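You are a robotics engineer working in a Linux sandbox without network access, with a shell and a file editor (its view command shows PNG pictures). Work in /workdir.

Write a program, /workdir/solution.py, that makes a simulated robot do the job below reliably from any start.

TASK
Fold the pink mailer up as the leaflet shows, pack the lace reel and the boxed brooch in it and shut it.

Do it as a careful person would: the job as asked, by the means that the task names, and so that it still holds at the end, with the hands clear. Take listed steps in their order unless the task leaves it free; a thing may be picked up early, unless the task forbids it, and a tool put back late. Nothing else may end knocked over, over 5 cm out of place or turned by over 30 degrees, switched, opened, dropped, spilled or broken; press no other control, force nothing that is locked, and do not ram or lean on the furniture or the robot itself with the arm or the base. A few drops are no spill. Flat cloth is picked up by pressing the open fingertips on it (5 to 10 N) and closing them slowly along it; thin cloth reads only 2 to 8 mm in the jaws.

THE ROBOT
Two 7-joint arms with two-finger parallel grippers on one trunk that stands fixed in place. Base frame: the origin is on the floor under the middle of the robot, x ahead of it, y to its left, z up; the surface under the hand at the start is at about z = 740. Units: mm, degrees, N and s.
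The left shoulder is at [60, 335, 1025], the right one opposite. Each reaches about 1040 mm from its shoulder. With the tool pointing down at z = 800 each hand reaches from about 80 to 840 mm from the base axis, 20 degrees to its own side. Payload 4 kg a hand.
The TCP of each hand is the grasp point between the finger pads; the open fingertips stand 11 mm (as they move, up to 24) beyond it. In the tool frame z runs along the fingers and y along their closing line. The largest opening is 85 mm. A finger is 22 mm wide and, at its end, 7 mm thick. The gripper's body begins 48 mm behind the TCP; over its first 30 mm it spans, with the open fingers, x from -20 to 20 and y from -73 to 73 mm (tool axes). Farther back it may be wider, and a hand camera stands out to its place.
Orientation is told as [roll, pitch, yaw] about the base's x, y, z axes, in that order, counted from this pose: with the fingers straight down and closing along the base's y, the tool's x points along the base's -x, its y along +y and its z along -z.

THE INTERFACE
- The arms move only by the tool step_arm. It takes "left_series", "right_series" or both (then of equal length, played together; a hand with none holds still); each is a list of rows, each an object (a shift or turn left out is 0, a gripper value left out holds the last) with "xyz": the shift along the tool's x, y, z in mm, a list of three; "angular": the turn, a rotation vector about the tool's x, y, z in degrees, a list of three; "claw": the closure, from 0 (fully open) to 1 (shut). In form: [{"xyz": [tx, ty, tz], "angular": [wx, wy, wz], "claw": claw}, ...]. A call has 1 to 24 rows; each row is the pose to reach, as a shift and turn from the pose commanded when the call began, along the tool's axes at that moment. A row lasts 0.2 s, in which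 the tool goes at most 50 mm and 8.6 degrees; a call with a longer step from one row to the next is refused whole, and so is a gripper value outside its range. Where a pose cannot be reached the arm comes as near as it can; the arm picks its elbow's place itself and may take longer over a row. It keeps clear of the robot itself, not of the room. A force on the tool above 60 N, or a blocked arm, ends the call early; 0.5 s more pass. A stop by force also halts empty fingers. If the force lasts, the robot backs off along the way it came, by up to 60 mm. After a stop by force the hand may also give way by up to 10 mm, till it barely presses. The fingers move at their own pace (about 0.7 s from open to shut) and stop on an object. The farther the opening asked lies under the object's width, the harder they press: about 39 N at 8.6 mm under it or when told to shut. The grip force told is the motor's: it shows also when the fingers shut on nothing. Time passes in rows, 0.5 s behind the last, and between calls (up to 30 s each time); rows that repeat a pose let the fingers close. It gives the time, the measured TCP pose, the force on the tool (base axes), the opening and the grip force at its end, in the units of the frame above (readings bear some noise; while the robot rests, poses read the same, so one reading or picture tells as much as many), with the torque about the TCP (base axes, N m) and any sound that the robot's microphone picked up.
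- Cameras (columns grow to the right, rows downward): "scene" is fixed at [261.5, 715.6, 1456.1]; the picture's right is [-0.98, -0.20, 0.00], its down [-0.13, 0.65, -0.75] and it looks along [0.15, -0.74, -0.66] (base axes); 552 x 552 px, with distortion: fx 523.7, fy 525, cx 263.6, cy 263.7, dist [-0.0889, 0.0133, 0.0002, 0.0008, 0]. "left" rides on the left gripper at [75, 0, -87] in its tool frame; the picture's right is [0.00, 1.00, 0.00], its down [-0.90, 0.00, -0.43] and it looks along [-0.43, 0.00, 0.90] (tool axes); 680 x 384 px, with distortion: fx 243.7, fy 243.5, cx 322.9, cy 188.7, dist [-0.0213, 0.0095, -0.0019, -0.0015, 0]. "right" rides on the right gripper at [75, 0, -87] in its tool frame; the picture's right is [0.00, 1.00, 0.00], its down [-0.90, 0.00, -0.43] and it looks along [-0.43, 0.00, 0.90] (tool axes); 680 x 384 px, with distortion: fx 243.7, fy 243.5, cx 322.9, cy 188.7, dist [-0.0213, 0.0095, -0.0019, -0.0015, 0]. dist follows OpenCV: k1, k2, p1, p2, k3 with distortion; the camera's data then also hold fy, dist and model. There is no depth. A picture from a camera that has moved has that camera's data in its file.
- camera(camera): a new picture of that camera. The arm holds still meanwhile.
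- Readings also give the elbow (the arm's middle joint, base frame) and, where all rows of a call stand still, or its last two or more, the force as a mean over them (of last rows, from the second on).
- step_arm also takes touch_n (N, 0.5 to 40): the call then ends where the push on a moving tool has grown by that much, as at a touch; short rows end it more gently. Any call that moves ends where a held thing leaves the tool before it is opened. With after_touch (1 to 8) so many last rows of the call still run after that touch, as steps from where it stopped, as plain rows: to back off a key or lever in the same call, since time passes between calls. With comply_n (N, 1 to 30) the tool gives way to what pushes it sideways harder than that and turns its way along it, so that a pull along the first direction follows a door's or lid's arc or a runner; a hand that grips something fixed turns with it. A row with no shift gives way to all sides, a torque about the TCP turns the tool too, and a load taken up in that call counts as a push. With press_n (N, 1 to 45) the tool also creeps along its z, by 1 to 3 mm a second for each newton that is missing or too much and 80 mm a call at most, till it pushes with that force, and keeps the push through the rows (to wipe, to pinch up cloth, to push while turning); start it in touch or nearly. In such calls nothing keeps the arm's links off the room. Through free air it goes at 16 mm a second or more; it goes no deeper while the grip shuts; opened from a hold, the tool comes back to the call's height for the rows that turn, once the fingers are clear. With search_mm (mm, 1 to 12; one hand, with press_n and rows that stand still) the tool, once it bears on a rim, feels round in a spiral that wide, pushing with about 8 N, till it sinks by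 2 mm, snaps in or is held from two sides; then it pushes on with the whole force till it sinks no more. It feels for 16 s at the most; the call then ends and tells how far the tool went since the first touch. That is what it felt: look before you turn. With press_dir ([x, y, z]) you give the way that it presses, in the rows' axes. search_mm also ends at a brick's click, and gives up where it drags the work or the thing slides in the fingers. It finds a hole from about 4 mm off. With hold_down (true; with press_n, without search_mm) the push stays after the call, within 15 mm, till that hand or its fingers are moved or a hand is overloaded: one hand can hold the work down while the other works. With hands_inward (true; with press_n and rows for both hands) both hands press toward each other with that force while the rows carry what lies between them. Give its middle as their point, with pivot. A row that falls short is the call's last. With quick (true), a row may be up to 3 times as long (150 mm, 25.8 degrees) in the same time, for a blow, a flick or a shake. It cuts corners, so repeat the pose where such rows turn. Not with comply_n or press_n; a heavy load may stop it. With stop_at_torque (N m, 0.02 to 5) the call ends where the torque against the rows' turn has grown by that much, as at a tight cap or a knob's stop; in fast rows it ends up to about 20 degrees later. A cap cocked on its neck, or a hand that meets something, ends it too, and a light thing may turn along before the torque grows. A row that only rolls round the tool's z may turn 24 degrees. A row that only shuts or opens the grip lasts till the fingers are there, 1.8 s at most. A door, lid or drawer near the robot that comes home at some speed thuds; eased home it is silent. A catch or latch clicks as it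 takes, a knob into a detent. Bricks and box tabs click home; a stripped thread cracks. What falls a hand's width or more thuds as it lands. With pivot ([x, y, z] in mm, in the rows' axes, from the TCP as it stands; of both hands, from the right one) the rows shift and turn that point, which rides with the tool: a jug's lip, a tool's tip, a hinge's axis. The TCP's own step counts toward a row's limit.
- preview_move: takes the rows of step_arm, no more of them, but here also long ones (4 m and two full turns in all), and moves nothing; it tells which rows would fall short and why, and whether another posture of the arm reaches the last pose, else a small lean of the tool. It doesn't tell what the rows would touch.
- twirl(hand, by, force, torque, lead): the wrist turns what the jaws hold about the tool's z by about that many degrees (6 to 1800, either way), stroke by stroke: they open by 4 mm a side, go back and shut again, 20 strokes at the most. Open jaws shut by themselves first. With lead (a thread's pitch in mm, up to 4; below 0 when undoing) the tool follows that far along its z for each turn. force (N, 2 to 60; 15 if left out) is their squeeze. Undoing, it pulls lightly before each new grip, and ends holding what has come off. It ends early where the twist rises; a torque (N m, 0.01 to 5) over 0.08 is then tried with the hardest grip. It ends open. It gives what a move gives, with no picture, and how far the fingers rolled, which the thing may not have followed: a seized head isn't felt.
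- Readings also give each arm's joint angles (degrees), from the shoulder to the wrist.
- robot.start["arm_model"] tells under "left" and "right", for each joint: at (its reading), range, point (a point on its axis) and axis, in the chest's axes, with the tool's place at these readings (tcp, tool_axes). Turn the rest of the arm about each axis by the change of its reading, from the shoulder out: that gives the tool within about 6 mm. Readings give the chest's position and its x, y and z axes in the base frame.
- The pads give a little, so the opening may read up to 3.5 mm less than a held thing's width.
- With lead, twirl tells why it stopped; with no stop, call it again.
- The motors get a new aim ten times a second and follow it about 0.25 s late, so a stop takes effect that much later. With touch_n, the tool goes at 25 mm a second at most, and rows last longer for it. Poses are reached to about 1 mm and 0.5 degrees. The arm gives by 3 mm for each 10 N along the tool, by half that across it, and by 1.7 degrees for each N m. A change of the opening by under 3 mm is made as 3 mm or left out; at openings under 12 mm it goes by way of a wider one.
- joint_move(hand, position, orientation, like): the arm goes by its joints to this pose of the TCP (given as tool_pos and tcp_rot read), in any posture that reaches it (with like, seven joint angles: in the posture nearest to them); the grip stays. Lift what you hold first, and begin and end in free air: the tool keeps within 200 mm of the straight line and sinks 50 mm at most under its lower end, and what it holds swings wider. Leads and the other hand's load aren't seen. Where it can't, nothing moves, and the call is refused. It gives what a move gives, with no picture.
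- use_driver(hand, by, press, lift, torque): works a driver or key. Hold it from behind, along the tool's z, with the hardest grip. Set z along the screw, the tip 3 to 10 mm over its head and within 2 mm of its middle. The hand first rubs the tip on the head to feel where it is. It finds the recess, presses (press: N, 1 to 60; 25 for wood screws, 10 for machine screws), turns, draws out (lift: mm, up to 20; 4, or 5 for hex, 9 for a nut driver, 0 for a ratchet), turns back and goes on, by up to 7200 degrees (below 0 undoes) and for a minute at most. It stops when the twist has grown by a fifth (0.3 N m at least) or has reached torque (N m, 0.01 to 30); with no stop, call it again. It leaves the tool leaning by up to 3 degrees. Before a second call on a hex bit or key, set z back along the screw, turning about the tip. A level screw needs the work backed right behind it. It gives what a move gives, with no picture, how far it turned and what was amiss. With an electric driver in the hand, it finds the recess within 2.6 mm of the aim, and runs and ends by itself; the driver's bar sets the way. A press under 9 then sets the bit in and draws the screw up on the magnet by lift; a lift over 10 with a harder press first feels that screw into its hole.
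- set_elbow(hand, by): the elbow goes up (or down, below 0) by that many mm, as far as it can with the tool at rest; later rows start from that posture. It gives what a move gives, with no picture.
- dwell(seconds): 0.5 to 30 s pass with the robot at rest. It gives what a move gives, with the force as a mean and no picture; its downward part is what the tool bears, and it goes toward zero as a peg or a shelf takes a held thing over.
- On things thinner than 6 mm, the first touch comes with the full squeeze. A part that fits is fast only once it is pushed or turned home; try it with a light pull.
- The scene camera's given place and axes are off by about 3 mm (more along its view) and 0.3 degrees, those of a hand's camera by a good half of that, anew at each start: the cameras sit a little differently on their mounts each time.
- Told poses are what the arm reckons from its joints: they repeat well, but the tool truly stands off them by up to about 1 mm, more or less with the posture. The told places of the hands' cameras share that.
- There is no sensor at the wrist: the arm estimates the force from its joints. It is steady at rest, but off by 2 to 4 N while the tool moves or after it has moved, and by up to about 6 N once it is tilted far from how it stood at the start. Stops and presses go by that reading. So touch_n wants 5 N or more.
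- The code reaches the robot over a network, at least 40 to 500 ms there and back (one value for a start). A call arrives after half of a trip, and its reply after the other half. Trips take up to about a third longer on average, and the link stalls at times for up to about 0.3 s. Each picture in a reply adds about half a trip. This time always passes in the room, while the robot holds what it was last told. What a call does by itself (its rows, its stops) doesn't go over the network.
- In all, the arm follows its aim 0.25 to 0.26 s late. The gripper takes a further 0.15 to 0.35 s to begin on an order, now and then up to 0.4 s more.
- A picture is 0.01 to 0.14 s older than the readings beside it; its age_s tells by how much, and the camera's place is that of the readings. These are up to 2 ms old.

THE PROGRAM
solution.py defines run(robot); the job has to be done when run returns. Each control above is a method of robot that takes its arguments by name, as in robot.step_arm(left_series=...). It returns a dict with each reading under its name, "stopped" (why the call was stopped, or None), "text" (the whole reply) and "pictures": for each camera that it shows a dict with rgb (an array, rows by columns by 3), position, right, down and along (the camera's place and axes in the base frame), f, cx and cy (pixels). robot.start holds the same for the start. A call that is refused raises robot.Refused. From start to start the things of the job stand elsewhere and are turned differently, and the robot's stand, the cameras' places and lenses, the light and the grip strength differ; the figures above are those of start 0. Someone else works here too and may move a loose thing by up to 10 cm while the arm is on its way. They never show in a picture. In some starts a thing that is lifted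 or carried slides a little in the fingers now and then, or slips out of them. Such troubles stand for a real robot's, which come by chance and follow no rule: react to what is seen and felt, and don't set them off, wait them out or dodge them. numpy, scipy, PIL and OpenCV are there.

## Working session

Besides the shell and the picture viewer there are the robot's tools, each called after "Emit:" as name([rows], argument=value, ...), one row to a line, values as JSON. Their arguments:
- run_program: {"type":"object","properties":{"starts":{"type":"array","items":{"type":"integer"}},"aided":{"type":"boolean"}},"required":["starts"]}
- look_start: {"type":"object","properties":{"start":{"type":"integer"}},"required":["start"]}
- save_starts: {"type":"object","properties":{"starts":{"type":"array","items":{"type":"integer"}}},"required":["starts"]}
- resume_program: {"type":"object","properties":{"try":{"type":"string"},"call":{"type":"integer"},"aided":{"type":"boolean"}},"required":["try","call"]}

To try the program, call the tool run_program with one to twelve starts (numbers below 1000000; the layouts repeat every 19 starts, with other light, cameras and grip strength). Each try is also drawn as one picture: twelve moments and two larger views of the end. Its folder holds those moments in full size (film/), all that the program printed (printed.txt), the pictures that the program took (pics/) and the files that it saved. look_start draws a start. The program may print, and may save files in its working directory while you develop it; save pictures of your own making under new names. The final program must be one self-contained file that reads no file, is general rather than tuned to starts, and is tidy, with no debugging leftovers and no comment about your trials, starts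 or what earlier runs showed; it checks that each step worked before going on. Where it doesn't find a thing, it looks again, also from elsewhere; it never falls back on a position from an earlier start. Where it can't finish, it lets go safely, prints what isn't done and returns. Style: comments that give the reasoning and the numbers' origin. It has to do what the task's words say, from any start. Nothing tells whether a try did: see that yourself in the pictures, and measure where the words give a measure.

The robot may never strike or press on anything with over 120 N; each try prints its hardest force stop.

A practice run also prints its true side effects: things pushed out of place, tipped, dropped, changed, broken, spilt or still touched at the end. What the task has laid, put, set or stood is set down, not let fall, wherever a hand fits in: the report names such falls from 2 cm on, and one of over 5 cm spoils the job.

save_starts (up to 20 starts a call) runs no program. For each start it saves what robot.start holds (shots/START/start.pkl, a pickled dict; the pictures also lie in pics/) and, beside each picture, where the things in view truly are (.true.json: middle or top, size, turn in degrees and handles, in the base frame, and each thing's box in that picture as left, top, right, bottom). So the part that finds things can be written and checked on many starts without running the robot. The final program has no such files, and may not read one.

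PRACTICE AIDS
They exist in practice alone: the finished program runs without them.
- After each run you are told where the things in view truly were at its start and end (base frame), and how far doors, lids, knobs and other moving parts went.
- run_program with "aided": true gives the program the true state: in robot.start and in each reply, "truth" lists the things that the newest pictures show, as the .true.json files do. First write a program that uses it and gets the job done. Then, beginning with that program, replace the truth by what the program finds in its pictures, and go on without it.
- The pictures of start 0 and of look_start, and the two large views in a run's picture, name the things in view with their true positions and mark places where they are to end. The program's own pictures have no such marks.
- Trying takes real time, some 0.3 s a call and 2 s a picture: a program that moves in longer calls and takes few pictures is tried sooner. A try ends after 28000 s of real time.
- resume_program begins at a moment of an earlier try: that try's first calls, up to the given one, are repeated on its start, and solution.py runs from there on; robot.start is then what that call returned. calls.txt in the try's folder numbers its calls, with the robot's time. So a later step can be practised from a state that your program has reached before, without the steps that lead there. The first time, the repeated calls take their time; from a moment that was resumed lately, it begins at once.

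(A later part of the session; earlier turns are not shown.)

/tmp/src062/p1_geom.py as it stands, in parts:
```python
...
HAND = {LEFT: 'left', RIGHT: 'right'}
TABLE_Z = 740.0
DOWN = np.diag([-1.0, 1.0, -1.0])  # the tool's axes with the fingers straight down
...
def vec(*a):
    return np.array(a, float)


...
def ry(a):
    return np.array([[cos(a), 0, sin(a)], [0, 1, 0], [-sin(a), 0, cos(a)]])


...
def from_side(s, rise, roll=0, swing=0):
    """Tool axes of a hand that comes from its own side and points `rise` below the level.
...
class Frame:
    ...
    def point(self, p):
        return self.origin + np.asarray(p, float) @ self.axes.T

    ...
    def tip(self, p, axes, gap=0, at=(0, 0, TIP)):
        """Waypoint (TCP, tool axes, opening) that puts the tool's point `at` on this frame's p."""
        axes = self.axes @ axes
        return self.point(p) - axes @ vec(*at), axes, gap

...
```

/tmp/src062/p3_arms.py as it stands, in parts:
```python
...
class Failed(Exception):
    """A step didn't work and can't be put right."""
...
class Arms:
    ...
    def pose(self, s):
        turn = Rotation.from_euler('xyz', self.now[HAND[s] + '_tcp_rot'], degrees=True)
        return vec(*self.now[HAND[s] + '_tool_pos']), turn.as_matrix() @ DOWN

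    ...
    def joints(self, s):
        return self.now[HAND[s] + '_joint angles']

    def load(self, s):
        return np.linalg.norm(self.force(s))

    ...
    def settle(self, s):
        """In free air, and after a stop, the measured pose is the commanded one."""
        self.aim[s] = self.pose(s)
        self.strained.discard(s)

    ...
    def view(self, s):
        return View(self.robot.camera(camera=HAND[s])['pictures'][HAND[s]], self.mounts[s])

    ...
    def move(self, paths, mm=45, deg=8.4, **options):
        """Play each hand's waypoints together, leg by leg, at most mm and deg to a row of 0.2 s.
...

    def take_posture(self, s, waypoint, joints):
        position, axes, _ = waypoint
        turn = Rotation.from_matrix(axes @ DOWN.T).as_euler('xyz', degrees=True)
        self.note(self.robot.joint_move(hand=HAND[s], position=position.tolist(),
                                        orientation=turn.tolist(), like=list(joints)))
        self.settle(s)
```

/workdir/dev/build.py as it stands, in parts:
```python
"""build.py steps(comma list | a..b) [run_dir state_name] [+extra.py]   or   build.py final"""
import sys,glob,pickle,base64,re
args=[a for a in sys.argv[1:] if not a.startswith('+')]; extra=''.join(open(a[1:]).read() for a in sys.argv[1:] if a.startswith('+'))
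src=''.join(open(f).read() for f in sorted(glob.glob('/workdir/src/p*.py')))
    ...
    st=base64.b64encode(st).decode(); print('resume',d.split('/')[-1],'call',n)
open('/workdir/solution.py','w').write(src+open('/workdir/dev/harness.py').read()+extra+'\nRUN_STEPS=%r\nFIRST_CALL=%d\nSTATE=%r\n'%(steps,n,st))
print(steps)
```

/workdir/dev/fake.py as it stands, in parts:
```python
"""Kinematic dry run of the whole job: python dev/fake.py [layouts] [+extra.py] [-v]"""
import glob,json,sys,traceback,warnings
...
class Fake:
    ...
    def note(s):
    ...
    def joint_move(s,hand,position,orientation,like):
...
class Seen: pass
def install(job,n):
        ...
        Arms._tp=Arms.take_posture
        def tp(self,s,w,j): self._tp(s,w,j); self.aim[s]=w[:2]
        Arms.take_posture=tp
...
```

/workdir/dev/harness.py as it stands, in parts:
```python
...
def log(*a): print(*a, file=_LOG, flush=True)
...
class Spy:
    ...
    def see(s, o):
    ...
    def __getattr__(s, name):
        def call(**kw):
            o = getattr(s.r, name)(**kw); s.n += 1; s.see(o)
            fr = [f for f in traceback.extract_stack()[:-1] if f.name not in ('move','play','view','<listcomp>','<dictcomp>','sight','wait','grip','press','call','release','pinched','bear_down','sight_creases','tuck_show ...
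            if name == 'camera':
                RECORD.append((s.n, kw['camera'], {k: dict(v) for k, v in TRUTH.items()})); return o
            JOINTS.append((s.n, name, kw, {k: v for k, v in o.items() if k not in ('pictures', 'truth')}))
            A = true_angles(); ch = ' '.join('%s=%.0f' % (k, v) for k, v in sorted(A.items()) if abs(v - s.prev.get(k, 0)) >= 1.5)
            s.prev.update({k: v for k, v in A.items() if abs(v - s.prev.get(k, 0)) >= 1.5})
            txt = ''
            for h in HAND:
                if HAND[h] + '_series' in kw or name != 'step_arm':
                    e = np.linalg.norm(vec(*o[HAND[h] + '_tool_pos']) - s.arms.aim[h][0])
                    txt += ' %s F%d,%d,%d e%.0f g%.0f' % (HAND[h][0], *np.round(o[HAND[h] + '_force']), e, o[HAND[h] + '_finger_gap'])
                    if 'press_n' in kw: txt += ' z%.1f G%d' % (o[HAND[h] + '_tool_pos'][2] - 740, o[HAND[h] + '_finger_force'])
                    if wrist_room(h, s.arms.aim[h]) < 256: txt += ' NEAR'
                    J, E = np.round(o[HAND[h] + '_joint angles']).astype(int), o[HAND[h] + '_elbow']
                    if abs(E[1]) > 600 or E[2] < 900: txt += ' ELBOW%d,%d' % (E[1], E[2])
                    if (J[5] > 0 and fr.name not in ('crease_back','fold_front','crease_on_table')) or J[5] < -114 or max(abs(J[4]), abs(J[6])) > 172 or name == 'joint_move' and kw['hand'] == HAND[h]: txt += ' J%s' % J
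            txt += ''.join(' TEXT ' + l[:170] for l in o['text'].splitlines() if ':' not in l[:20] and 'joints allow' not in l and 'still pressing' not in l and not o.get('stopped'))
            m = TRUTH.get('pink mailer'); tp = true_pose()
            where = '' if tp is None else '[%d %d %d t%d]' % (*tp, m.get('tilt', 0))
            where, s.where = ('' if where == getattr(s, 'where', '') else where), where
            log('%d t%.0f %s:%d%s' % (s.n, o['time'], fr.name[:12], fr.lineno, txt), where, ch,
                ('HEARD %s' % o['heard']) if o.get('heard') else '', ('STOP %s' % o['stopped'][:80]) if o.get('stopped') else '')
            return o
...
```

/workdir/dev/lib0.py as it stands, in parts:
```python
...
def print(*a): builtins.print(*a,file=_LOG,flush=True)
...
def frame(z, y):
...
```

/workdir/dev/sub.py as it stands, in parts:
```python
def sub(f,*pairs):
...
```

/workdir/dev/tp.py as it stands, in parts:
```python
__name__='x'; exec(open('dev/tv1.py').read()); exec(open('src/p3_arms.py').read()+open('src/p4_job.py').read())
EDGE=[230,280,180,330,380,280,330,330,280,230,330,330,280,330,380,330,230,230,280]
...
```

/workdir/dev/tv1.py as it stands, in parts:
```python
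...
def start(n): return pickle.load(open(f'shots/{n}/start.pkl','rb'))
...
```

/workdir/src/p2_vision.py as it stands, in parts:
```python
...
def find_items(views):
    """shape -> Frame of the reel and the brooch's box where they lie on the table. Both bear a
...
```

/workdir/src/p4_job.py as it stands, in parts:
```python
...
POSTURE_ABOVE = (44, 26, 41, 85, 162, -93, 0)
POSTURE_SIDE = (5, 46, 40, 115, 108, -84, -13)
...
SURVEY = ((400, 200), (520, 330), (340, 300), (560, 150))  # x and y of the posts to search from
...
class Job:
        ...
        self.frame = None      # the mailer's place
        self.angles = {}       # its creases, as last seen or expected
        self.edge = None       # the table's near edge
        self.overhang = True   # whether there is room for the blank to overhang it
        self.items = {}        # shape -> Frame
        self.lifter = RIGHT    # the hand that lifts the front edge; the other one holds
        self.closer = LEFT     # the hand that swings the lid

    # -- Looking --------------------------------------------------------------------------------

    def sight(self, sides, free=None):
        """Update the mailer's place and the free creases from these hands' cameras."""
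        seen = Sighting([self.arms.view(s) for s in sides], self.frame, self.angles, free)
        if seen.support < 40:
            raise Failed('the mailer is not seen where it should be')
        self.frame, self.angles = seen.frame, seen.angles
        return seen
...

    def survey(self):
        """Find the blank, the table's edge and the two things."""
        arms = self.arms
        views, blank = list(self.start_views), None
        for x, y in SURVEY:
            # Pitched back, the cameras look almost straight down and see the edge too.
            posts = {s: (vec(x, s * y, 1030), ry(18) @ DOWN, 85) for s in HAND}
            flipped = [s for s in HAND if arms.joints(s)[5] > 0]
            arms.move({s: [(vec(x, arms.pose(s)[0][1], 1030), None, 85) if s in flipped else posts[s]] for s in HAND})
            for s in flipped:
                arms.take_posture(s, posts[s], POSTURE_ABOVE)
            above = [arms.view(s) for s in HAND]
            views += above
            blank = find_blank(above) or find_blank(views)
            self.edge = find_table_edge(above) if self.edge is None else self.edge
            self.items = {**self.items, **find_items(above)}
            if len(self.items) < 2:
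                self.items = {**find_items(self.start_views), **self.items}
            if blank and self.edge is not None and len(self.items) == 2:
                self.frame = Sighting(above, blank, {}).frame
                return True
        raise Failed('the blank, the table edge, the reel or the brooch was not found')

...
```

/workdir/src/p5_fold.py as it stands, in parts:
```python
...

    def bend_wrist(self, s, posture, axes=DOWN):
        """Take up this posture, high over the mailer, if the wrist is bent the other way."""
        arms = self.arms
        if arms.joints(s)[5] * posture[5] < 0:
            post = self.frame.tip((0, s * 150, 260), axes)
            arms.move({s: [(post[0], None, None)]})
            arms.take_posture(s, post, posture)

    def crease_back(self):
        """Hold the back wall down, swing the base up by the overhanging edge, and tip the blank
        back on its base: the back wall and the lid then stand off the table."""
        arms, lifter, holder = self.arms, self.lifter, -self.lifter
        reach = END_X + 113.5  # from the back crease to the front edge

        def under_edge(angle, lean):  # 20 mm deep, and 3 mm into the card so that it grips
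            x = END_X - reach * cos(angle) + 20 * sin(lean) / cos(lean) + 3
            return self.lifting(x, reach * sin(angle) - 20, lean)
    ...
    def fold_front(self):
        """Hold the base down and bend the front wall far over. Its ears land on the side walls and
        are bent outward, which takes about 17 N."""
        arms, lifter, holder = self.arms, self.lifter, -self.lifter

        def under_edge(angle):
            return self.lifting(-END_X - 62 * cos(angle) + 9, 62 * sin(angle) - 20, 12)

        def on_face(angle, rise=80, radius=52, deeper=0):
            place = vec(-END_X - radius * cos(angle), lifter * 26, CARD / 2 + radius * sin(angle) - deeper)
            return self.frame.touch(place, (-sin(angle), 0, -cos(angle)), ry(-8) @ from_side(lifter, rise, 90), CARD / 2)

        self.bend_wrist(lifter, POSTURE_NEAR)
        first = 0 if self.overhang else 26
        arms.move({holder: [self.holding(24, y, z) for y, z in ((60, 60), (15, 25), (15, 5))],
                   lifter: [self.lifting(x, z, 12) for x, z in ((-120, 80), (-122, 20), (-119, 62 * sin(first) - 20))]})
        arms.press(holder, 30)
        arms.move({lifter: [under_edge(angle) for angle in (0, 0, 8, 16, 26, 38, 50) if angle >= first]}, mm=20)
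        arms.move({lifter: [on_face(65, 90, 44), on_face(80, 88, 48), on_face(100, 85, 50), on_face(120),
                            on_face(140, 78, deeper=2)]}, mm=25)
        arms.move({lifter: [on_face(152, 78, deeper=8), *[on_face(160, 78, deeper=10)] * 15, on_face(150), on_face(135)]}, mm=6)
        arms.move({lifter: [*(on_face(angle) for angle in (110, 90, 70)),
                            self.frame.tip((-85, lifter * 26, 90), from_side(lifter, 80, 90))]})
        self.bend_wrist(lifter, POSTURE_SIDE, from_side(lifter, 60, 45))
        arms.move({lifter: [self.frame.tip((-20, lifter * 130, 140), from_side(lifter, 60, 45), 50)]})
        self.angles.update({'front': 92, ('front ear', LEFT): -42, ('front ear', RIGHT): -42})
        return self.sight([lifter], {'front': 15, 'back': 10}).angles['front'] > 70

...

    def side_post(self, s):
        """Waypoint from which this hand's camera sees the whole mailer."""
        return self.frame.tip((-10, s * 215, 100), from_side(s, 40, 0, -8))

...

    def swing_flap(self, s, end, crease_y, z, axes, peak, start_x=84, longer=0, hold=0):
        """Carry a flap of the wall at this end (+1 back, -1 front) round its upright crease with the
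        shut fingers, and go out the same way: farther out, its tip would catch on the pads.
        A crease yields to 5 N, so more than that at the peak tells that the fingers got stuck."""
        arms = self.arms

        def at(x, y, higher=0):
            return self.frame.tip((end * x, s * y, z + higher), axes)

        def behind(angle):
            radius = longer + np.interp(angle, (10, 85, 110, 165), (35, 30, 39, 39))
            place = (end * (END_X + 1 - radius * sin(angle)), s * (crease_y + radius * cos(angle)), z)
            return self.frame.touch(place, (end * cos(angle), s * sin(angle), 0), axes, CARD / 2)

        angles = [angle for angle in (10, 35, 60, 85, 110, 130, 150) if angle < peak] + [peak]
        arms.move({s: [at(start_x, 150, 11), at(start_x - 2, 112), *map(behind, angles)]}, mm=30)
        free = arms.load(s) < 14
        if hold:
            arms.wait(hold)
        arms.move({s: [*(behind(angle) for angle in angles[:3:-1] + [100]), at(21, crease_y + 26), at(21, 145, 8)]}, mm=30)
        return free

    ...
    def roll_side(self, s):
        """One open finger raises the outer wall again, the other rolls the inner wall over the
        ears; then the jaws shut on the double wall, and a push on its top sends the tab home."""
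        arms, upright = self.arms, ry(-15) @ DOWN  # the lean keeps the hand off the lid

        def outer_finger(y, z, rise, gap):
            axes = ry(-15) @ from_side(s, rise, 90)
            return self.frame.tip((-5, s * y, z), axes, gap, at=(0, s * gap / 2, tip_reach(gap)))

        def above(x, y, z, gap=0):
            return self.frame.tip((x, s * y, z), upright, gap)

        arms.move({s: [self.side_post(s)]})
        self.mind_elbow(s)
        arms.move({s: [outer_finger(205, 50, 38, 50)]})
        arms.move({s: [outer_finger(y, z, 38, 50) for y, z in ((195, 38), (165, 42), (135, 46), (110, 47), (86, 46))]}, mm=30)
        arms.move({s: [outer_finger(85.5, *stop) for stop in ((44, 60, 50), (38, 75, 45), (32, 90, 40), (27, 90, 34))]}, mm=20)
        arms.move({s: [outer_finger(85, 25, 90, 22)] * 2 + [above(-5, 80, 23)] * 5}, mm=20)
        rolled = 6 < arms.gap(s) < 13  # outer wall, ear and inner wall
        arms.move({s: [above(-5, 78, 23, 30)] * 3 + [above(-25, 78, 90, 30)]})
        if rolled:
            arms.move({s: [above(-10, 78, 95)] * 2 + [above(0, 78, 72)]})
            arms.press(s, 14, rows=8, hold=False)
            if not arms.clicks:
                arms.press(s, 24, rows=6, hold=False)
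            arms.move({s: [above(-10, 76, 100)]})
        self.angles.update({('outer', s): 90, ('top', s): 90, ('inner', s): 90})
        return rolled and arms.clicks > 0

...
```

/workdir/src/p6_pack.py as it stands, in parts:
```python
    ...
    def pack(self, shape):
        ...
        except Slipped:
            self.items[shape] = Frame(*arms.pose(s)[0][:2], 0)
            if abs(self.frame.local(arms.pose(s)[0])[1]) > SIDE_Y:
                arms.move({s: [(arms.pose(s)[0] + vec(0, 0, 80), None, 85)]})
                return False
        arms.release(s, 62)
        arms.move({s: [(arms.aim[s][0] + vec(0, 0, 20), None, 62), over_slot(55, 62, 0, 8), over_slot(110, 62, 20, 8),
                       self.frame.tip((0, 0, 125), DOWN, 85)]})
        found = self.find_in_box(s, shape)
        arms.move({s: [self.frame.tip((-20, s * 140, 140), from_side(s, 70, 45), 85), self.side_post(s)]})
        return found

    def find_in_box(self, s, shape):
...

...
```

```bash
cd /workdir && cat > /tmp/e.py <<'EOF'
exec(open('dev/sub.py').read())
sub('src/p3_arms.py',
'''    def take_posture(self, s, waypoint, joints):
        position, axes, _ = waypoint
        turn = Rotation.from_matrix(axes @ DOWN.T).as_euler('xyz', degrees=True)
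        self.note(self.robot.joint_move(hand=HAND[s], position=position.tolist(),
                                        orientation=turn.tolist(), like=list(joints)))
        self.settle(s)
''','''    def take_posture(self, s, position, axes, joints):
        """Go there in the posture nearest to these joint angles, or stay if the robot finds no way."""
        turn = Rotation.from_matrix(axes @ DOWN.T).as_euler('xyz', degrees=True)
        with contextlib.suppress(self.robot.Refused):
            self.note(self.robot.joint_move(hand=HAND[s], position=position.tolist(),
                                            orientation=turn.tolist(), like=list(joints)))
            self.settle(s)
''')
s = open('src/p5_fold.py').read()
a, b = s.index('    def bend_wrist('), s.index('    def crease_back(')
s = s[:a] + s[b:]
a, b = s.index('    def side_post('), s.index('    def swing_flap(')
s = s[:a] + s[b:]
open('src/p5_fold.py', 'w').write(s)
sub('src/p4_job.py',
'''    # -- Looking ------''','''    # -- Postures -------------------------------------------------------------------------------

    def side_post(self, s):
        """Waypoint from which this hand's camera sees the whole mailer."""
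        return self.frame.tip((-10, s * 215, 100), from_side(s, 40, 0, -8))

    def bend_wrist(self, s, posture, axes=DOWN):
        """Take up this posture if the wrist is bent the other way. The hand swings wide and may sink
        by 50 mm, so that is done high above the upright lid; and elsewhere if the robot finds no way."""
        arms = self.arms
        near = [self.frame.point((0, s * 150, 0))[:2]] if self.frame else []
        for x, y in near + [(x, s * y) for x, y in SURVEY]:
            if arms.joints(s)[5] * posture[5] > 0:
                return
            arms.move({s: [(vec(x, y, TABLE_Z + 315), None, None)]})
            arms.take_posture(s, arms.aim[s][0], axes, posture)
        if arms.joints(s)[5] * posture[5] < 0:
            raise Failed('the %s wrist could not be turned over' % HAND[s])

    def mind_wrist(self, s):
        """An upright hand is nearly in line with its forearm, and may have come out bent forward."""
        self.bend_wrist(s, POSTURE_SIDE, from_side(s, 60, 45))

    def mind_elbow(self, s):
        """At the side post, take up the posture again if the elbow has wandered off."""
        if np.abs(np.subtract(self.arms.joints(s), POSTURE_SIDE))[[2, 5]].max() > 18:
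            self.arms.take_posture(s, *self.side_post(s)[:2], POSTURE_SIDE)

    # -- Looking ------''',
'''            # Pitched back, the cameras look almost straight down and see the edge too.
            posts = {s: (vec(x, s * y, 1030), ry(18) @ DOWN, 85) for s in HAND}
            flipped = [s for s in HAND if arms.joints(s)[5] > 0]
            arms.move({s: [(vec(x, arms.pose(s)[0][1], 1030), None, 85) if s in flipped else posts[s]] for s in HAND})
            for s in flipped:
                arms.take_posture(s, posts[s], POSTURE_ABOVE)
            above = [arms.view(s) for s in HAND]
''','''            above = self.look_down(x, y)
''',
'''    def survey(self):
        """Find the blank, the table's edge and the two things."""
        arms = self.arms
''','''    def look_down(self, x, y, middle=0):
        """Both cameras' views from high up, y to either side of the middle. With the hands pitched
        back, they look almost straight down and see the table's edge too."""
        arms, axes = self.arms, ry(18) @ DOWN
        for s in HAND:
            self.bend_wrist(s, POSTURE_ABOVE, axes)
        arms.move({s: [(vec(*arms.aim[s][0][:2], 1030), None, 85), (vec(x, middle + s * y, 1030), axes, 85)] for s in HAND})
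        return [arms.view(s) for s in HAND]

    def survey(self):
        """Find the blank, the table's edge and the two things."""
''')
sub('src/p6_pack.py',
'''        arms = self.arms
        arms.move({s: [(vec(*arms.aim[s][0][:2], 1000), None, 85)] for s in HAND})
        for x, y in SURVEY:
            arms.move({s: [(vec(x, self.frame.y / 2 + s * y, 1030), ry(18) @ DOWN, 85)] for s in HAND})
            place = find_items([arms.view(s) for s in HAND]).get(shape)
''','''        for x, y in SURVEY:
            place = find_items(self.look_down(x, y, self.frame.y / 2)).get(shape)
''',
'''        found = self.find_in_box(s, shape)
''','''        found = self.find_in_box(s, shape)
        self.mind_wrist(s)
''')
sub('src/p5_fold.py',
"        self.bend_wrist(lifter, POSTURE_SIDE, from_side(lifter, 60, 45))\n","        self.mind_wrist(lifter)\n",
"""            arms.move({s: [above(-10, 76, 100)]})
""","""            arms.move({s: [above(-10, 76, 100)]})
        self.mind_wrist(s)
""")
sub('dev/fake.py',"def tp(self,s,w,j): self._tp(s,w,j); self.aim[s]=w[:2]","def tp(self,s,p,R,j): self._tp(s,p,R,j); self.aim[s]=(p,R)")
sub('dev/harness.py',"""            o = getattr(s.r, name)(**kw); s.n += 1; s.see(o)
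""","""            try: o = getattr(s.r, name)(**kw)
            except s.Refused as e: log('!! REFUSED', name, str(e)[:80], kw.get('hand'), np.round(kw.get('position', 0))); raise
            s.n += 1; s.see(o)
""")
EOF
python /tmp/e.py; python dev/fake.py | sed 's/ [lr]: lim\[6\]//g; s/ [lr]: mast1[0-9]*//g; s/ ARMS1[4-9].//g' | sed 's/| [a-z_]* |/|/g; s/| [a-z_]* |/|/g; s/| [a-z_]* |/|/g'; python - <<'EOF'
import pickle, numpy as np
for n in range(19):
    S=pickle.load(open('/workdir/shots/%d/start.pkl'%n,'rb')); print(n, np.round(S['left_tool_pos']), np.round(S['right_tool_pos']), np.round(S['left_joint angles'][5]), np.round(S['right_joint angles'][5]))
EOF
```

```text
0 edge 230 y0 -24 lifter 1 closer 1 t342 crease_ba:l fold_fron:l! | pack_reel l: mast96
1 edge 280 y0 30 lifter 1 closer 1 t360 crease_ba:l fold_fron:l! pack_reel:l! | second_roll
2 edge 180 y0 73 lifter 1 closer 1 t389 crease_ba:l fold_fron:l! | survey l: lim[7] | place_blank r: lim[4] | pack_reel
3 edge 330 y0 31 lifter -1 closer 1 t358 crease_ba:r fold_fron:r! pack_reel:l! | second_roll
4 edge 380 y0 -117 lifter 1 closer 1 t344 crease_ba:l fold_fron:l! | survey r: lim[7] | crease_back ARMS138 | shut_lid
5 edge 280 y0 -24 lifter -1 closer 1 t343 crease_ba:r fold_fron:r! | pack_reel l: mast87 | shut_lid
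6 edge 330 y0 -63 lifter 1 closer 1 t343 crease_ba:l fold_fron:l! | shut_lid
7 edge 330 y0 -148 lifter 1 closer 1 t371 crease_ba:l fold_fron:l! pack_reel:l! | survey r: lim[7] | fold_wing
8 edge 280 y0 -64 lifter 1 closer 1 t345 crease_ba:l fold_fron:l! | shut_lid
9 edge 230 y0 -171 lifter 1 closer 1 t344 crease_ba:l fold_fron:l! | survey r: lim[7] | hold_back_wall r: lim[4] | shut_lid
10 edge 330 y0 -13 lifter 1 closer 1 t359 crease_ba:l fold_fron:l! pack_reel:l!
11 edge 330 y0 93 lifter -1 closer 1 t360 crease_ba:r fold_fron:r! pack_reel:l! | second_roll
12 edge 280 y0 -80 lifter 1 closer 1 t360 crease_ba:l fold_fron:l! pack_reel:l! | survey r: lim[7] | fold_wing
13 edge 330 y0 12 lifter 1 closer 1 t359 crease_ba:l fold_fron:l! pack_reel:l! | second_roll
14 edge 380 y0 -11 lifter -1 closer 1 t344 crease_ba:r fold_fron:r! | second_roll ARMS138 | shut_lid
15 edge 330 y0 -109 lifter 1 closer 1 t344 crease_ba:l fold_fron:l! | survey r: lim[7] | shut_lid
16 edge 230 y0 75 lifter -1 closer 1 t344 crease_ba:r fold_fron:r! | pack_reel l: mast82 lim[4] | shut_lid
17 edge 230 y0 -170 lifter 1 closer 1 t360 crease_ba:l fold_fron:l! pack_reel:l! | hold_back_wall r: lim[4] | fold_wing
18 edge 280 y0 60 lifter 1 closer 1 t359 crease_ba:l fold_fron:l! pack_reel:l! | second_roll
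0 [ 432.  157. 1056.] [ 491. -234. 1032.] 79.0 80.0
1 [554. 307. 982.] [ 508. -194. 1027.] 78.0 80.0
2 [546. 308. 985.] [ 523. -148. 1017.] 79.0 79.0
3 [ 500.  213. 1058.] [ 442. -127. 1070.] 82.0 83.0
4 [ 449.  102. 1042.] [ 564. -497.  974.] 78.0 76.0
5 [ 516.  169. 1000.] [ 499. -217.  983.] 76.0 72.0
6 [ 445.  117. 1082.] [ 472. -270. 1022.] 84.0 84.0
7 [ 451.   88. 1083.] [ 446. -405. 1050.] 86.0 79.0
8 [ 526.  136. 1002.] [ 528. -365.  989.] 76.0 82.0
9 [ 374.   37. 1056.] [ 528. -527.  993.] 79.0 77.0
10 [521. 156. 993.] [ 480. -255. 1052.] 75.0 87.0
11 [502. 376. 984.] [ 524. -141.  994.] 73.0 76.0
12 [ 543.   35. 1063.] [ 478. -379. 1067.] 92.0 84.0
13 [ 523.  148. 1028.] [ 432. -154. 1071.] 80.0 82.0
14 [ 511.  185. 1003.] [ 511. -186. 1029.] 76.0 80.0
15 [ 456.   61. 1016.] [ 514. -445. 1012.] 76.0 78.0
16 [538. 321. 997.] [536. -90. 975.] 83.0 75.0
17 [ 375.  -23. 1053.] [ 529. -429. 1035.] 82.0 87.0
18 [ 487.  241. 1062.] [ 513. -178.  997.] 80.0 76.0
```

```bash
cd /workdir && cat > /tmp/e.py <<'EOF'
s = open('src/p4_job.py').read()
a, b = s.index("        arms = self.arms\n        near = ["), s.index('    def mind_wrist(')
s = s[:a] + '''        arms, z = self.arms, TABLE_Z + 315
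        if arms.joints(s)[5] * posture[5] > 0:
            return
        near = vec(*self.frame.point((0, s * 150, 0))[:2], z) if self.frame else vec(400, arms.pose(s)[0][1], z)
        posts = [near] + [vec(x, s * y, z) for x, y in SURVEY]
        for start, end in zip([near] + posts, posts):
            arms.move({s: [(start, None, None)]})
            arms.take_posture(s, end, axes, posture)
            if arms.joints(s)[5] * posture[5] > 0:
                return
        raise Failed('the %s wrist could not be turned over' % HAND[s])

''' + s[b:]
open('src/p4_job.py', 'w').write(s)
EOF
python /tmp/e.py; python dev/fake.py | sed 's/ [lr]: lim\[6\]//g; s/ [lr]: mast1[0-9]*//g; s/ ARMS1[4-9].//g' | sed 's/| [a-z_]* |/|/g; s/| [a-z_]* |/|/g; s/| [a-z_]* |/|/g' | grep -E "lim|MISS|wall|!.*:.*Fail"; python dev/build.py .. > /dev/null
```

```text
2 edge 180 y0 73 lifter 1 closer 1 t389 crease_ba:l fold_fron:l! | place_blank r: lim[4] | pack_reel
9 edge 230 y0 -171 lifter 1 closer 1 t344 crease_ba:l fold_fron:l! | hold_back_wall r: lim[4] | shut_lid
16 edge 230 y0 75 lifter -1 closer 1 t344 crease_ba:r fold_fron:r! | pack_reel l: mast82 lim[4] | shut_lid
17 edge 230 y0 -170 lifter 1 closer 1 t360 crease_ba:l fold_fron:l! pack_reel:l! | hold_back_wall r: lim[4] | fold_wing
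```

Emit:
run_program(starts=[7,10,15,16], aided=true)

```text
start 7: the program ran to its end; ended at 376 s after 191 calls; force stops 0; side effects: none; picture: runs/070_start7/film.png
truly, at the start (base frame, mm): pink mailer middle [546.0, -148.0, 741.0], turned 36.0 degrees; lace reel middle [450.0, 214.0, 749.0], turned 71.0 degrees; pink mailer inside top [544.0, -145.0, 743.0], turned 36.0 degrees; boxed brooch middle [515.0, -442.0, 749.0], turned 169.0 degrees; pink mailer left front ear middle [512.0, -274.0, 741.0], turned to -0.0 degrees (shut 90.0, open 0.0); pink mailer left inner wall middle [398.0, -257.0, 741.0], turned to -0.0 degrees (shut 90.0, open 0.0); pink mailer tuck flap middle [402.0, 47.0, 741.0], turned to -0.0 degrees (shut 90.0, open 0.0); pink mailer right lid wing middle [525.0, 41.0, 741.0], turned to 0.0 degrees (shut 90.0, open 0.0); pink mailer left wall top middle [425.0, -237.0, 741.0], turned to -0.0 degrees (shut 90.0, open 0.0); pink mailer lid middle [448.0, -15.0, 741.0], turned to -0.0 degrees (shut 90.0, open 0.0); pink mailer left outer wall middle [454.0, -216.0, 741.0], turned to -0.0 degrees (shut 90.0, open 0.0); pink mailer right back ear middle [580.0, -21.0, 741.0], turned to 0.0 degrees (shut 90.0, open 0.0); pink mailer back wall middle [497.0, -81.0, 741.0], turned to -0.0 degrees (shut 90.0, open 0.0); pink mailer left lid wing middle [372.0, -72.0, 741.0], turned to 0.0 degrees (shut 90.0, open 0.0); pink mailer front wall middle [595.0, -214.0, 741.0], turned to 0.0 degrees (shut 90.0, open 0.0); pink mailer left back ear middle [415.0, -143.0, 741.0], turned to 0.0 degrees (shut 90.0, open 0.0)
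truly, at the end (base frame, mm): pink mailer left wall top middle [456.0, -9.0, 805.0], turned to 87.0 degrees (shut 90.0, open 0.0); pink mailer right wall top middle [449.0, -169.0, 804.0], turned to 94.1 degrees (shut 90.0, open 0.0); pink mailer right outer wall middle [449.0, -173.0, 773.0], turned to 89.6 degrees (shut 90.0, open 0.0); pink mailer left outer wall middle [456.0, -6.0, 773.0], turned to 89.6 degrees (shut 90.0, open 0.0); pink mailer right lid wing middle [451.0, -160.0, 779.0], turned to 93.9 degrees (shut 90.0, open 0.0); pink mailer right inner wall middle [449.0, -165.0, 773.0], turned to 85.2 degrees (shut 90.0, open 0.0); pink mailer left lid wing middle [457.0, -22.0, 780.0], turned to 103.3 degrees (shut 90.0, open 0.0); pink mailer lid middle [453.0, -89.0, 802.0], turned to 91.5 degrees (shut 90.0, open 0.0); pink mailer front wall middle [401.0, -87.0, 773.0], turned to 89.2 degrees (shut 90.0, open 0.0); pink mailer tuck flap middle [404.0, -87.0, 772.0], turned to 88.1 degrees (shut 90.0, open 0.0); pink mailer back wall middle [503.0, -91.0, 773.0], turned to 91.2 degrees (shut 90.0, open 0.0)
truly, parts that move: pink mailer left front ear turns from 90 (shut) to 0 (open) degrees: -0 at the start, -37.3 to 162.5 on the way, 89.4 at the end; pink mailer left inner wall turns from 90 (shut) to 0 (open) degrees: -0 at the start, -0.2 to 110 on the way, 92.3 at the end; pink mailer tuck flap turns from 90 (shut) to 0 (open) degrees: -0 at the start, -0 to 110.9 on the way, 88.1 at the end; pink mailer right lid wing turns from 90 (shut) to 0 (open) degrees: 0 at the start, -0.1 to 169.2 on the way, 93.9 at the end; pink mailer left wall top turns from 90 (shut) to 0 (open) degrees: -0 at the start, -0.1 to 99.3 on the way, 87 at the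 end; pink mailer lid turns from 90 (shut) to 0 (open) degrees: -0 at the start, -0 to 91.5 on the way, 91.5 at the end; pink mailer left outer wall turns from 90 (shut) to 0 (open) degrees: -0 at the start, -0 to 90.3 on the way, 89.6 at the end; pink mailer right back ear turns from 90 (shut) to 0 (open) degrees: 0 at the start, 0 to 163.3 on the way, 89.5 at the end

start 10: the program ran to its end; ended at 355 s after 174 calls; force stops 0; side effects: none; picture: runs/070_start10/film.png
truly, at the start (base frame, mm): pink mailer middle [441.0, -13.0, 741.0], turned -85.0 degrees; lace reel middle [442.0, 272.0, 749.0], turned -13.0 degrees; pink mailer inside top [445.0, -12.0, 743.0], turned -85.0 degrees; boxed brooch middle [518.0, -357.0, 749.0], turned 141.0 degrees; pink mailer left back ear middle [514.0, 96.0, 741.0], turned to 0.0 degrees (shut 90.0, open 0.0); pink mailer left wall top middle [428.0, 136.0, 741.0], turned to -0.0 degrees (shut 90.0, open 0.0); pink mailer left inner wall middle [425.0, 170.0, 741.0], turned to -0.0 degrees (shut 90.0, open 0.0); pink mailer left lid wing middle [597.0, 96.0, 741.0], turned to 0.0 degrees (shut 90.0, open 0.0); pink mailer left outer wall middle [431.0, 102.0, 741.0], turned to -0.0 degrees (shut 90.0, open 0.0); pink mailer back wall middle [524.0, -6.0, 741.0], turned to -0.0 degrees (shut 90.0, open 0.0); pink mailer lid middle [605.0, 2.0, 741.0], turned to -0.0 degrees (shut 90.0, open 0.0); pink mailer left front ear middle [351.0, 82.0, 741.0], turned to -0.0 degrees (shut 90.0, open 0.0); pink mailer right inner wall middle [457.0, -196.0, 741.0], turned to -0.0 degrees (shut 90.0, open 0.0); pink mailer right wall top middle [455.0, -162.0, 741.0], turned to -0.0 degrees (shut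 90.0, open 0.0); pink mailer tuck flap middle [683.0, 8.0, 741.0], turned to -0.0 degrees (shut 90.0, open 0.0); pink mailer right outer wall middle [451.0, -127.0, 741.0], turned to -0.0 degrees (shut 90.0, open 0.0)
truly, at the end (base frame, mm): pink mailer left wall top middle [455.0, 61.0, 804.0], turned to 92.0 degrees (shut 90.0, open 0.0); pink mailer right wall top middle [453.0, -99.0, 804.0], turned to 94.3 degrees (shut 90.0, open 0.0); pink mailer left outer wall middle [455.0, 64.0, 773.0], turned to 89.6 degrees (shut 90.0, open 0.0); pink mailer right outer wall middle [453.0, -103.0, 773.0], turned to 89.6 degrees (shut 90.0, open 0.0); pink mailer left inner wall middle [455.0, 57.0, 774.0], turned to 87.3 degrees (shut 90.0, open 0.0); pink mailer right lid wing middle [455.0, -90.0, 779.0], turned to 92.7 degrees (shut 90.0, open 0.0); pink mailer left lid wing middle [457.0, 48.0, 780.0], turned to 103.3 degrees (shut 90.0, open 0.0); pink mailer right inner wall middle [453.0, -95.0, 773.0], turned to 85.1 degrees (shut 90.0, open 0.0); pink mailer lid middle [454.0, -19.0, 802.0], turned to 91.5 degrees (shut 90.0, open 0.0); pink mailer front wall middle [402.0, -18.0, 773.0], turned to 89.2 degrees (shut 90.0, open 0.0); pink mailer tuck flap middle [405.0, -18.0, 772.0], turned to 88.1 degrees (shut 90.0, open 0.0); pink mailer back wall middle [505.0, -20.0, 773.0], turned to 91.1 degrees (shut 90.0, open 0.0)
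truly, parts that move: pink mailer left back ear turns from 90 (shut) to 0 (open) degrees: 0 at the start, -0.8 to 157.2 on the way, 89.5 at the end; pink mailer left wall top turns from 90 (shut) to 0 (open) degrees: -0 at the start, -0 to 99.4 on the way, 92 at the end; pink mailer left inner wall turns from 90 (shut) to 0 (open) degrees: -0 at the start, -0 to 109.5 on the way, 87.3 at the end; pink mailer left lid wing turns from 90 (shut) to 0 (open) degrees: 0 at the start, 0 to 172 on the way, 103.3 at the end; pink mailer left outer wall turns from 90 (shut) to 0 (open) degrees: -0 at the start, -0 to 90.4 on the way, 89.6 at the end; pink mailer back wall turns from 90 (shut) to 0 (open) degrees: -0 at the start, -0 to 91.1 on the way, 91.1 at the end; pink mailer lid turns from 90 (shut) to 0 (open) degrees: -0 at the start, -0 to 91.5 on the way, 91.5 at the end; pink mailer left front ear turns from 90 (shut) to 0 (open) degrees: -0 at the start, -39.3 to 167.4 on the way, 89.4 at the end

start 15: the program ran to its end; ended at 365 s after 174 calls; force stops 0; side effects: none; picture: runs/070_start15/film.png
truly, at the start (base frame, mm): pink mailer middle [471.0, -109.0, 741.0], turned -88.0 degrees; lace reel middle [468.0, 169.0, 749.0], turned -29.0 degrees; pink mailer inside top [475.0, -109.0, 743.0], turned -88.0 degrees; boxed brooch middle [509.0, -442.0, 749.0], turned -168.0 degrees; pink mailer left inner wall middle [465.0, 75.0, 741.0], turned to -0.0 degrees (shut 90.0, open 0.0); pink mailer left wall top middle [466.0, 41.0, 741.0], turned to -0.0 degrees (shut 90.0, open 0.0); pink mailer left outer wall middle [467.0, 6.0, 741.0], turned to -0.0 degrees (shut 90.0, open 0.0); pink mailer left front ear middle [386.0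, -9.0, 741.0], turned to -0.0 degrees (shut 90.0, open 0.0); pink mailer left back ear middle [549.0, -3.0, 741.0], turned to 0.0 degrees (shut 90.0, open 0.0); pink mailer right inner wall middle [478.0, -292.0, 741.0], turned to -0.0 degrees (shut 90.0, open 0.0); pink mailer right wall top middle [477.0, -259.0, 741.0], turned to -0.0 degrees (shut 90.0, open 0.0); pink mailer front wall middle [389.0, -112.0, 741.0], turned to 0.0 degrees (shut 90.0, open 0.0); pink mailer left lid wing middle [632.0, -8.0, 741.0], turned to 0.0 degrees (shut 90.0, open 0.0); pink mailer back wall middle [554.0, -106.0, 741.0], turned to -0.0 degrees (shut 90.0, open 0.0); pink mailer right outer wall middle [476.0, -224.0, 741.0], turned to -0.0 degrees (shut 90.0, open 0.0); pink mailer right back ear middle [557.0, -208.0, 741.0], turned to 0.0 degrees (shut 90.0, open 0.0)
truly, at the end (base frame, mm): pink mailer right wall top middle [444.0, -189.0, 804.0], turned to 93.8 degrees (shut 90.0, open 0.0); pink mailer left wall top middle [448.0, -29.0, 804.0], turned to 94.7 degrees (shut 90.0, open 0.0); pink mailer right outer wall middle [444.0, -192.0, 773.0], turned to 89.6 degrees (shut 90.0, open 0.0); pink mailer left outer wall middle [448.0, -25.0, 773.0], turned to 89.6 degrees (shut 90.0, open 0.0); pink mailer right lid wing middle [446.0, -178.0, 779.0], turned to 95.7 degrees (shut 90.0, open 0.0); pink mailer right inner wall middle [444.0, -185.0, 773.0], turned to 85.6 degrees (shut 90.0, open 0.0); pink mailer left inner wall middle [448.0, -32.0, 773.0], turned to 84.6 degrees (shut 90.0, open 0.0); pink mailer left lid wing middle [449.0, -42.0, 780.0], turned to 103.3 degrees (shut 90.0, open 0.0); pink mailer lid middle [446.0, -109.0, 802.0], turned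 to 91.5 degrees (shut 90.0, open 0.0); pink mailer front wall middle [394.0, -107.0, 773.0], turned to 89.2 degrees (shut 90.0, open 0.0); pink mailer tuck flap middle [397.0, -107.0, 772.0], turned to 88.1 degrees (shut 90.0, open 0.0); pink mailer back wall middle [497.0, -110.0, 773.0], turned to 91.2 degrees (shut 90.0, open 0.0)
truly, parts that move: pink mailer left inner wall turns from 90 (shut) to 0 (open) degrees: -0 at the start, -0 to 109.9 on the way, 84.6 at the end; pink mailer left wall top turns from 90 (shut) to 0 (open) degrees: -0 at the start, -0.1 to 99.2 on the way, 94.7 at the end; pink mailer left outer wall turns from 90 (shut) to 0 (open) degrees: -0 at the start, -0 to 90.3 on the way, 89.6 at the end; pink mailer left front ear turns from 90 (shut) to 0 (open) degrees: -0 at the start, -38.1 to 166.7 on the way, 89.4 at the end; pink mailer left back ear turns from 90 (shut) to 0 (open) degrees: 0 at the start, -0.3 to 157.8 on the way, 89.5 at the end; pink mailer right inner wall turns from 90 (shut) to 0 (open) degrees: -0 at the start, -0 to 111.3 on the way, 85.6 at the end; pink mailer right wall top turns from 90 (shut) to 0 (open) degrees: -0 at the start, -0 to 99.1 on the way, 93.8 at the end; pink mailer front wall turns from 90 (shut) to 0 (open) degrees: 0 at the start, 0 to 141.9 on the way, 89.2 at the end

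start 16: the program ran to its end; ended at 389 s after 174 calls; force stops 0; side effects: none; picture: runs/070_start16/film.png
truly, at the start (base frame, mm): pink mailer middle [348.0, 75.0, 741.0], turned -99.0 degrees; lace reel middle [335.0, 386.0, 749.0], turned -137.0 degrees; pink mailer inside top [352.0, 74.0, 743.0], turned -99.0 degrees; boxed brooch middle [368.0, -290.0, 749.0], turned 22.0 degrees; pink mailer right lid wing middle [496.0, -44.0, 741.0], turned to 0.0 degrees (shut 90.0, open 0.0); pink mailer right back ear middle [413.0, -39.0, 741.0], turned to 0.0 degrees (shut 90.0, open 0.0); pink mailer tuck flap middle [587.0, 39.0, 741.0], turned to -0.0 degrees (shut 90.0, open 0.0); pink mailer lid middle [511.0, 50.0, 741.0], turned to -0.0 degrees (shut 90.0, open 0.0); mailer leaflet middle [775.0, -19.0, 873.0], turned -96.0 degrees; pink mailer back wall middle [430.0, 63.0, 741.0], turned to -0.0 degrees (shut 90.0, open 0.0); pink mailer left inner wall middle [375.0, 257.0, 741.0], turned to -0.0 degrees (shut 90.0, open 0.0); pink mailer left lid wing middle [525.0, 144.0, 741.0], turned to 0.0 degrees (shut 90.0, open 0.0); pink mailer left back ear middle [444.0, 164.0, 741.0], turned to 0.0 degrees (shut 90.0, open 0.0); pink mailer right wall top middle [326.0, -73.0, 741.0], turned to -0.0 degrees (shut 90.0, open 0.0); pink mailer right outer wall middle [331.0, -39.0, 741.0], turned to -0.0 degrees (shut 90.0, open 0.0); pink mailer right inner wall middle [321.0, -107.0, 741.0], turned to -0.0 degrees (shut 90.0, open 0.0)
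truly, at the end (base frame, mm): pink mailer left wall top middle [434.0, 123.0, 804.0], turned to 94.2 degrees (shut 90.0, open 0.0); pink mailer right wall top middle [430.0, -37.0, 804.0], turned to 94.7 degrees (shut 90.0, open 0.0); pink mailer left outer wall middle [434.0, 126.0, 773.0], turned to 89.6 degrees (shut 90.0, open 0.0); pink mailer right outer wall middle [430.0, -41.0, 773.0], turned to 89.6 degrees (shut 90.0, open 0.0); pink mailer right lid wing middle [432.0, -27.0, 779.0], turned to 95.5 degrees (shut 90.0, open 0.0); pink mailer right inner wall middle [430.0, -34.0, 773.0], turned to 84.6 degrees (shut 90.0, open 0.0); pink mailer left lid wing middle [436.0, 109.0, 780.0], turned to 103.3 degrees (shut 90.0, open 0.0); pink mailer lid middle [433.0, 43.0, 802.0], turned to 91.5 degrees (shut 90.0, open 0.0); pink mailer front wall middle [380.0, 44.0, 773.0], turned to 89.2 degrees (shut 90.0, open 0.0); pink mailer tuck flap middle [383.0, 44.0, 772.0], turned to 88.1 degrees (shut 90.0, open 0.0); pink mailer back wall middle [483.0, 41.0, 773.0], turned to 91.2 degrees (shut 90.0, open 0.0); mailer leaflet middle [775.0, -19.0, 873.0], turned -96.0 degrees
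truly, parts that move: pink mailer right lid wing turns from 90 (shut) to 0 (open) degrees: 0 at the start, 0 to 170.7 on the way, 95.5 at the end; pink mailer right back ear turns from 90 (shut) to 0 (open) degrees: 0 at the start, -0.7 to 161.3 on the way, 89.5 at the end; pink mailer tuck flap turns from 90 (shut) to 0 (open) degrees: -0 at the start, -0 to 111.2 on the way, 88.1 at the end; pink mailer lid turns from 90 (shut) to 0 (open) degrees: -0 at the start, -0 to 91.5 on the way, 91.5 at the end; pink mailer back wall turns from 90 (shut) to 0 (open) degrees: -0 at the start, -0 to 91.2 on the way, 91.2 at the end; pink mailer left inner wall turns from 90 (shut) to 0 (open) degrees: -0 at the start, -0 to 110.4 on the way, 85.2 at the end; pink mailer left lid wing turns from 90 (shut) to 0 (open) degrees: 0 at the start, 0 to 172 on the way, 103.3 at the end; pink mailer left back ear turns from 90 (shut) to 0 (open) degrees: 0 at the start, 0 to 163.1 on the way, 89.5 at the end
```

```bash
cd /workdir; dev/S 070 | cut -c1-200
```

```text
# 070_start10
  sights 2,2,0/319 1,0,-0/171 0,2,-0/141 1,1,-0/183 -2,-2,-0/118 -0,1,0/134 1,-0,-0/196 0,-0,-0/192 -1,-0,0/159
  18 t58 take_posture:616 l F1,1,1 e0 g0 J[  2  21 -42  85  14  80 135] r F1,0,1 e1 g0
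  35 t102 take_posture:616 l F2,-3,-1 e1 g0 J[ 40  11  36 103 141 -70 -36] r F0,-2,31 e9 g0 [417 -43 -1 t0]
  grip z26.7 G30
  122 t266 take_posture:616 l F1,-2,1 e1 g85 J[ 34  16  31  96 140 -73 -36] r F2,0,1 e0 g0
  159 t330 swing:1344 l F1,-3,7 e2 g6 r F0,0,0 e1 g0 [460 -48 0 t0] l=63 tf=109
      lace reel true [18.5 27.3 12. ] -13.0 0 
      boxed brooch true [ -9.4 -35.2  12. ] 179.0 0 
  ALL DONE bw=91 fw=89 l=92 lbe=90 lfe=89 liw=87 llw=103 low=90 lwt=92 rbe=90 rfe=89 riw=85 rlw=93 row=90 rwt=94 tf=88
# 070_start15
  sights -1,-0,0/353 -2,1,-0/176 -2,2,-0/125 -2,-1,-0/169 -2,0,0/116 -1,1,0/137 -2,1,-0/175 -2,1,-0/180 -2,2,0/208
  18 t63 take_posture:616 l F-1,-2,0 e0 g0 J[ 34  24 -11  74   5  82 135] r F1,0,0 e1 g0
  35 t110 take_posture:616 l F-1,-1,0 e1 g0 J[ 44  15  25  97 141 -64 -49] r F-3,-1,29 e8 g0 [418 -137 -3 t0]
  grip z24.8 G36
  80 t194 take_posture:616 l F0,0,-1 e12 g0 J[ 21  41  28 127  92 -68 -19] r F-2,2,22 e6 g3 [448 -142 -1 t0]
  98 t226 take_posture:616 l F1,-1,1 e1 g0 J[ 21  40  28 126  92 -67 -20] r F-1,1,20 e6 g3
  159 t338 swing:1344 l F3,-1,7 e3 g6 r F-2,-1,-1 e1 g0 [452 -143 0 t0] l=63 tf=108
      lace reel true [21.1 25.8 12. ] -29.0 0 
      boxed brooch true [ -8.8 -33.3  12. ] 179.0 0 
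  ALL DONE bw=91 fw=89 l=92 lbe=90 lfe=89 liw=85 llw=103 low=90 lwt=95 rbe=90 rfe=89 riw=86 rlw=96 row=90 rwt=94 tf=88
# 070_start16
  sights 1,2,-0/353 1,1,0/202 0,-0,-0/142 0,1,0/182 -1,4,1/111 -0,2,0/137 1,2,-0/213 1,2,-0/232 -0,2,0/198
  18 t65 take_posture:616 l F-1,0,1 e1 g0 r F0,0,-2 e0 g0 J[  5   7 -38  99   4  76 137]
  35 t113 take_posture:616 l F-2,3,30 e8 g0 r F-1,3,1 e0 g0 J[ 14  -3   1 116 147 -64 -43]
  grip z22.5 G22
  79 t203 take_posture:616 l F-2,1,15 e5 g3 r F-3,4,-1 e6 g0 J[  8  42  35 127 105 -76 -12]
  137 t314 take_posture:616 l F-1,-1,0 e1 g0 J[  0  44  39 123 111 -81 -10] r F-3,2,-1 e1 g0
  159 t361 swing:1344 l F2,-1,8 e3 g6 r F-3,0,0 e1 g0 [438 32 -1 t0] bw=91 l=62 tf=107
      lace reel true [20.  28.7 12. ] 133.0 0 
      boxed brooch true [ -6.9 -32.3  12. ] 89.0 0 
  ALL DONE bw=91 fw=89 l=92 lbe=90 lfe=89 liw=85 llw=103 low=90 lwt=94 rbe=90 rfe=89 riw=85 rlw=96 row=90 rwt=95 tf=88
# 070_start7
  sights 0,1,0/373 0,1,-0/142 -2,3,0/140 -1,1,0/195 -1,-1,-0/114 -0,2,0/129 -0,1,-0/188 -0,1,0/189 -1,1,-0/209
  37 t87 take_posture:616 l F1,1,2 e1 g0 J[ 30  20 -14  81   5  79 136] r F-2,1,1 e1 g0
  54 t132 take_posture:616 l F2,1,1 e0 g0 J[ 39  11  21 102 143 -63 -48] r F-4,-3,30 e8 g0
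  grip z23.3 G26
  98 t215 take_posture:616 l F2,0,1 e8 g0 J[ 19  42  32 124  96 -72 -20] r F-3,0,19 e6 g3
  176 t350 swing:1344 l F7,-1,9 e4 g6 r F-1,1,-1 e1 g0 [458 -110 -1 t0] bw=91 l=62 tf=107
      lace reel true [20.1 26.7 12. ] 68.0 0 
      boxed brooch true [-10.8 -33.4  12. ] 178.0 0 
  ALL DONE bw=91 fw=89 l=92 lbe=90 lfe=89 liw=92 llw=103 low=90 lwt=87 rbe=90 rfe=89 riw=85 rlw=94 row=90 rwt=94 tf=88
```

```bash
cd /workdir && dev/L 070_start7 | head -24 | cut -c1-130; for d in runs/06[1-9]_* runs/070_*; do echo "$d: $(grep -E 'place_blank:|move_apart|calibrate' $d/log.txt | grep -oE '\[-?[0-9]+ -?[0-9]+ -?[0-9]+ t[0-9]+\]' | tr -d '\n') $(grep -c place_blank: $d/log.txt)"; done
```

```text
/workdir/runs/070_start7
1 t1 bend_wrist:681 l F1,2,2 e0 g85 J[ 18  17 -23  86   7  78 138] [546 -148 126 t0]   
2 t12 take_posture:616 l F1,-1,1 e0 g85 J[  52   30   41   74  157 -101  -14] r F0,-1,0 e0 g85 J[  36   18   64   94  -16   79 -15
3 t13 bend_wrist:681 r F0,0,-1 e1 g85 J[  44    9   66  100   -8   76 -156]    
4 t25 take_posture:616 l F1,0,0 e0 g85 r F-1,-1,1 e1 g85 J[ 21  22  45  86 172 -95  25]    
5 t27 look_down:717 l F1,0,0 e0 g85 r F-2,-2,2 e1 g85    
   edge [ -0.  332.4] {'round': array([449., 215.,   0.]), 'square': array([ 515., -441.,  -11.])}
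8 t35 move_apart:800 l F0,0,0 e1 g0 r F0,0,-2 e1 g0    
11 t42 place_blank:825 l F-2,2,0 e1 g0 r F-1,0,1 e1 g0 [497 -103 96 t0]   
14 t46 move_apart:800 l F1,1,0 e1 g0 r F1,-1,-1 e1 g0    
17 t53 place_blank:825 l F-2,1,-1 e1 g0 r F2,0,4 e4 g0 [431 -120 22 t0]   
18 t56 place_blank:825 l F0,0,2 e0 g0 r F-1,-1,0 e1 g0 [431 -119 14 t0]   
21 t58 move_apart:800 l F0,1,0 e1 g0 r F1,0,1 e1 g0    
24 t63 place_blank:825 l F0,2,1 e1 g0 r F0,0,1 e2 g0 [417 -112 5 t0]   
27 t65 move_apart:800 l F-1,0,1 e1 g0 r F0,0,0 e1 g0    
30 t70 place_blank:825 l F1,3,0 e1 g0 r F0,0,-2 e1 g0 [413 -108 3 t0]   
33 t73 calibrate_ca:836 l F1,0,2 e1 g0 r F-2,0,1 e1 g0    
   mounts {1: array([ 0.4,  0.6, -0.5, -0.1,  0.1, -0. ]), -1: array([-0.4,  0.5, -1.6, -0.1, -0. , -0.1])} lifter 1
36 t76 bend_wrist:681 l F1,-1,4 e0 g0    
37 t87 take_posture:616 l F1,1,2 e1 g0 J[ 30  20 -14  81   5  79 136] r F-2,1,1 e1 g0    
38 t90 crease_back:875 l F-1,-1,0 e1 g0 r F-2,-2,1 e2 g0    
39 t91 crease_back:877 r F-5,-5,17 e3 g0 z27.0 G21    
40 t93 crease_back:878 l F-4,2,0 e3 g0 [422 -107 3 t29] bw=29 fw=7  
41 t97 crease_back:879 l F-1,1,-1 e1 g0 [428 -107 3 t42] bw=41 fw=1  
runs/061_start3: [417 32 1 t0] 2
runs/061_start4: [469 -151 3 t0] 2
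runs/062_start19: [319 -6 -2 t0] 2
runs/062_start28: [320 -91 -3 t0] 2
runs/062_start33: [461 8 -2 t0] 2
runs/062_start35: [319 30 2 t0] 2
runs/063_start35:  0
runs/064_start35:  0
runs/065_start17: [322 -115 -3 t0] 2
runs/065_start20: [369 -28 -2 t0] 2
runs/065_start24: [367 -6 -2 t0] 2
runs/065_start31: [373 -119 -3 t0] 2
runs/066_start21: [317 -53 -2 t0][318 -53 -2 t0] 5
runs/066_start6: [419 -50 -3 t0] 2
runs/066_start7: [500 -100 95 t0] 3
runs/066_start8: [372 -94 -4 t0] 3
runs/067_start21:  0
runs/068_start21:  0
runs/069_start10: [416 -41 -1 t0] 1
runs/069_start13: [409 -66 -4 t0] 1
runs/069_start2: [316 -60 -5 t0][319 -55 -3 t0] 3
runs/069_start7: [500 -100 95 t0][426 -114 15 t0][420 -106 3 t0] 3
runs/070_start10: [415 -39 -1 t0] 1
runs/070_start15: [418 -135 -3 t0] 1
runs/070_start16: [318 30 1 t0] 1
runs/070_start7: [497 -103 96 t0][431 -120 22 t0][431 -119 14 t0][417 -112 5 t0][413 -108 3 t0] 5
```

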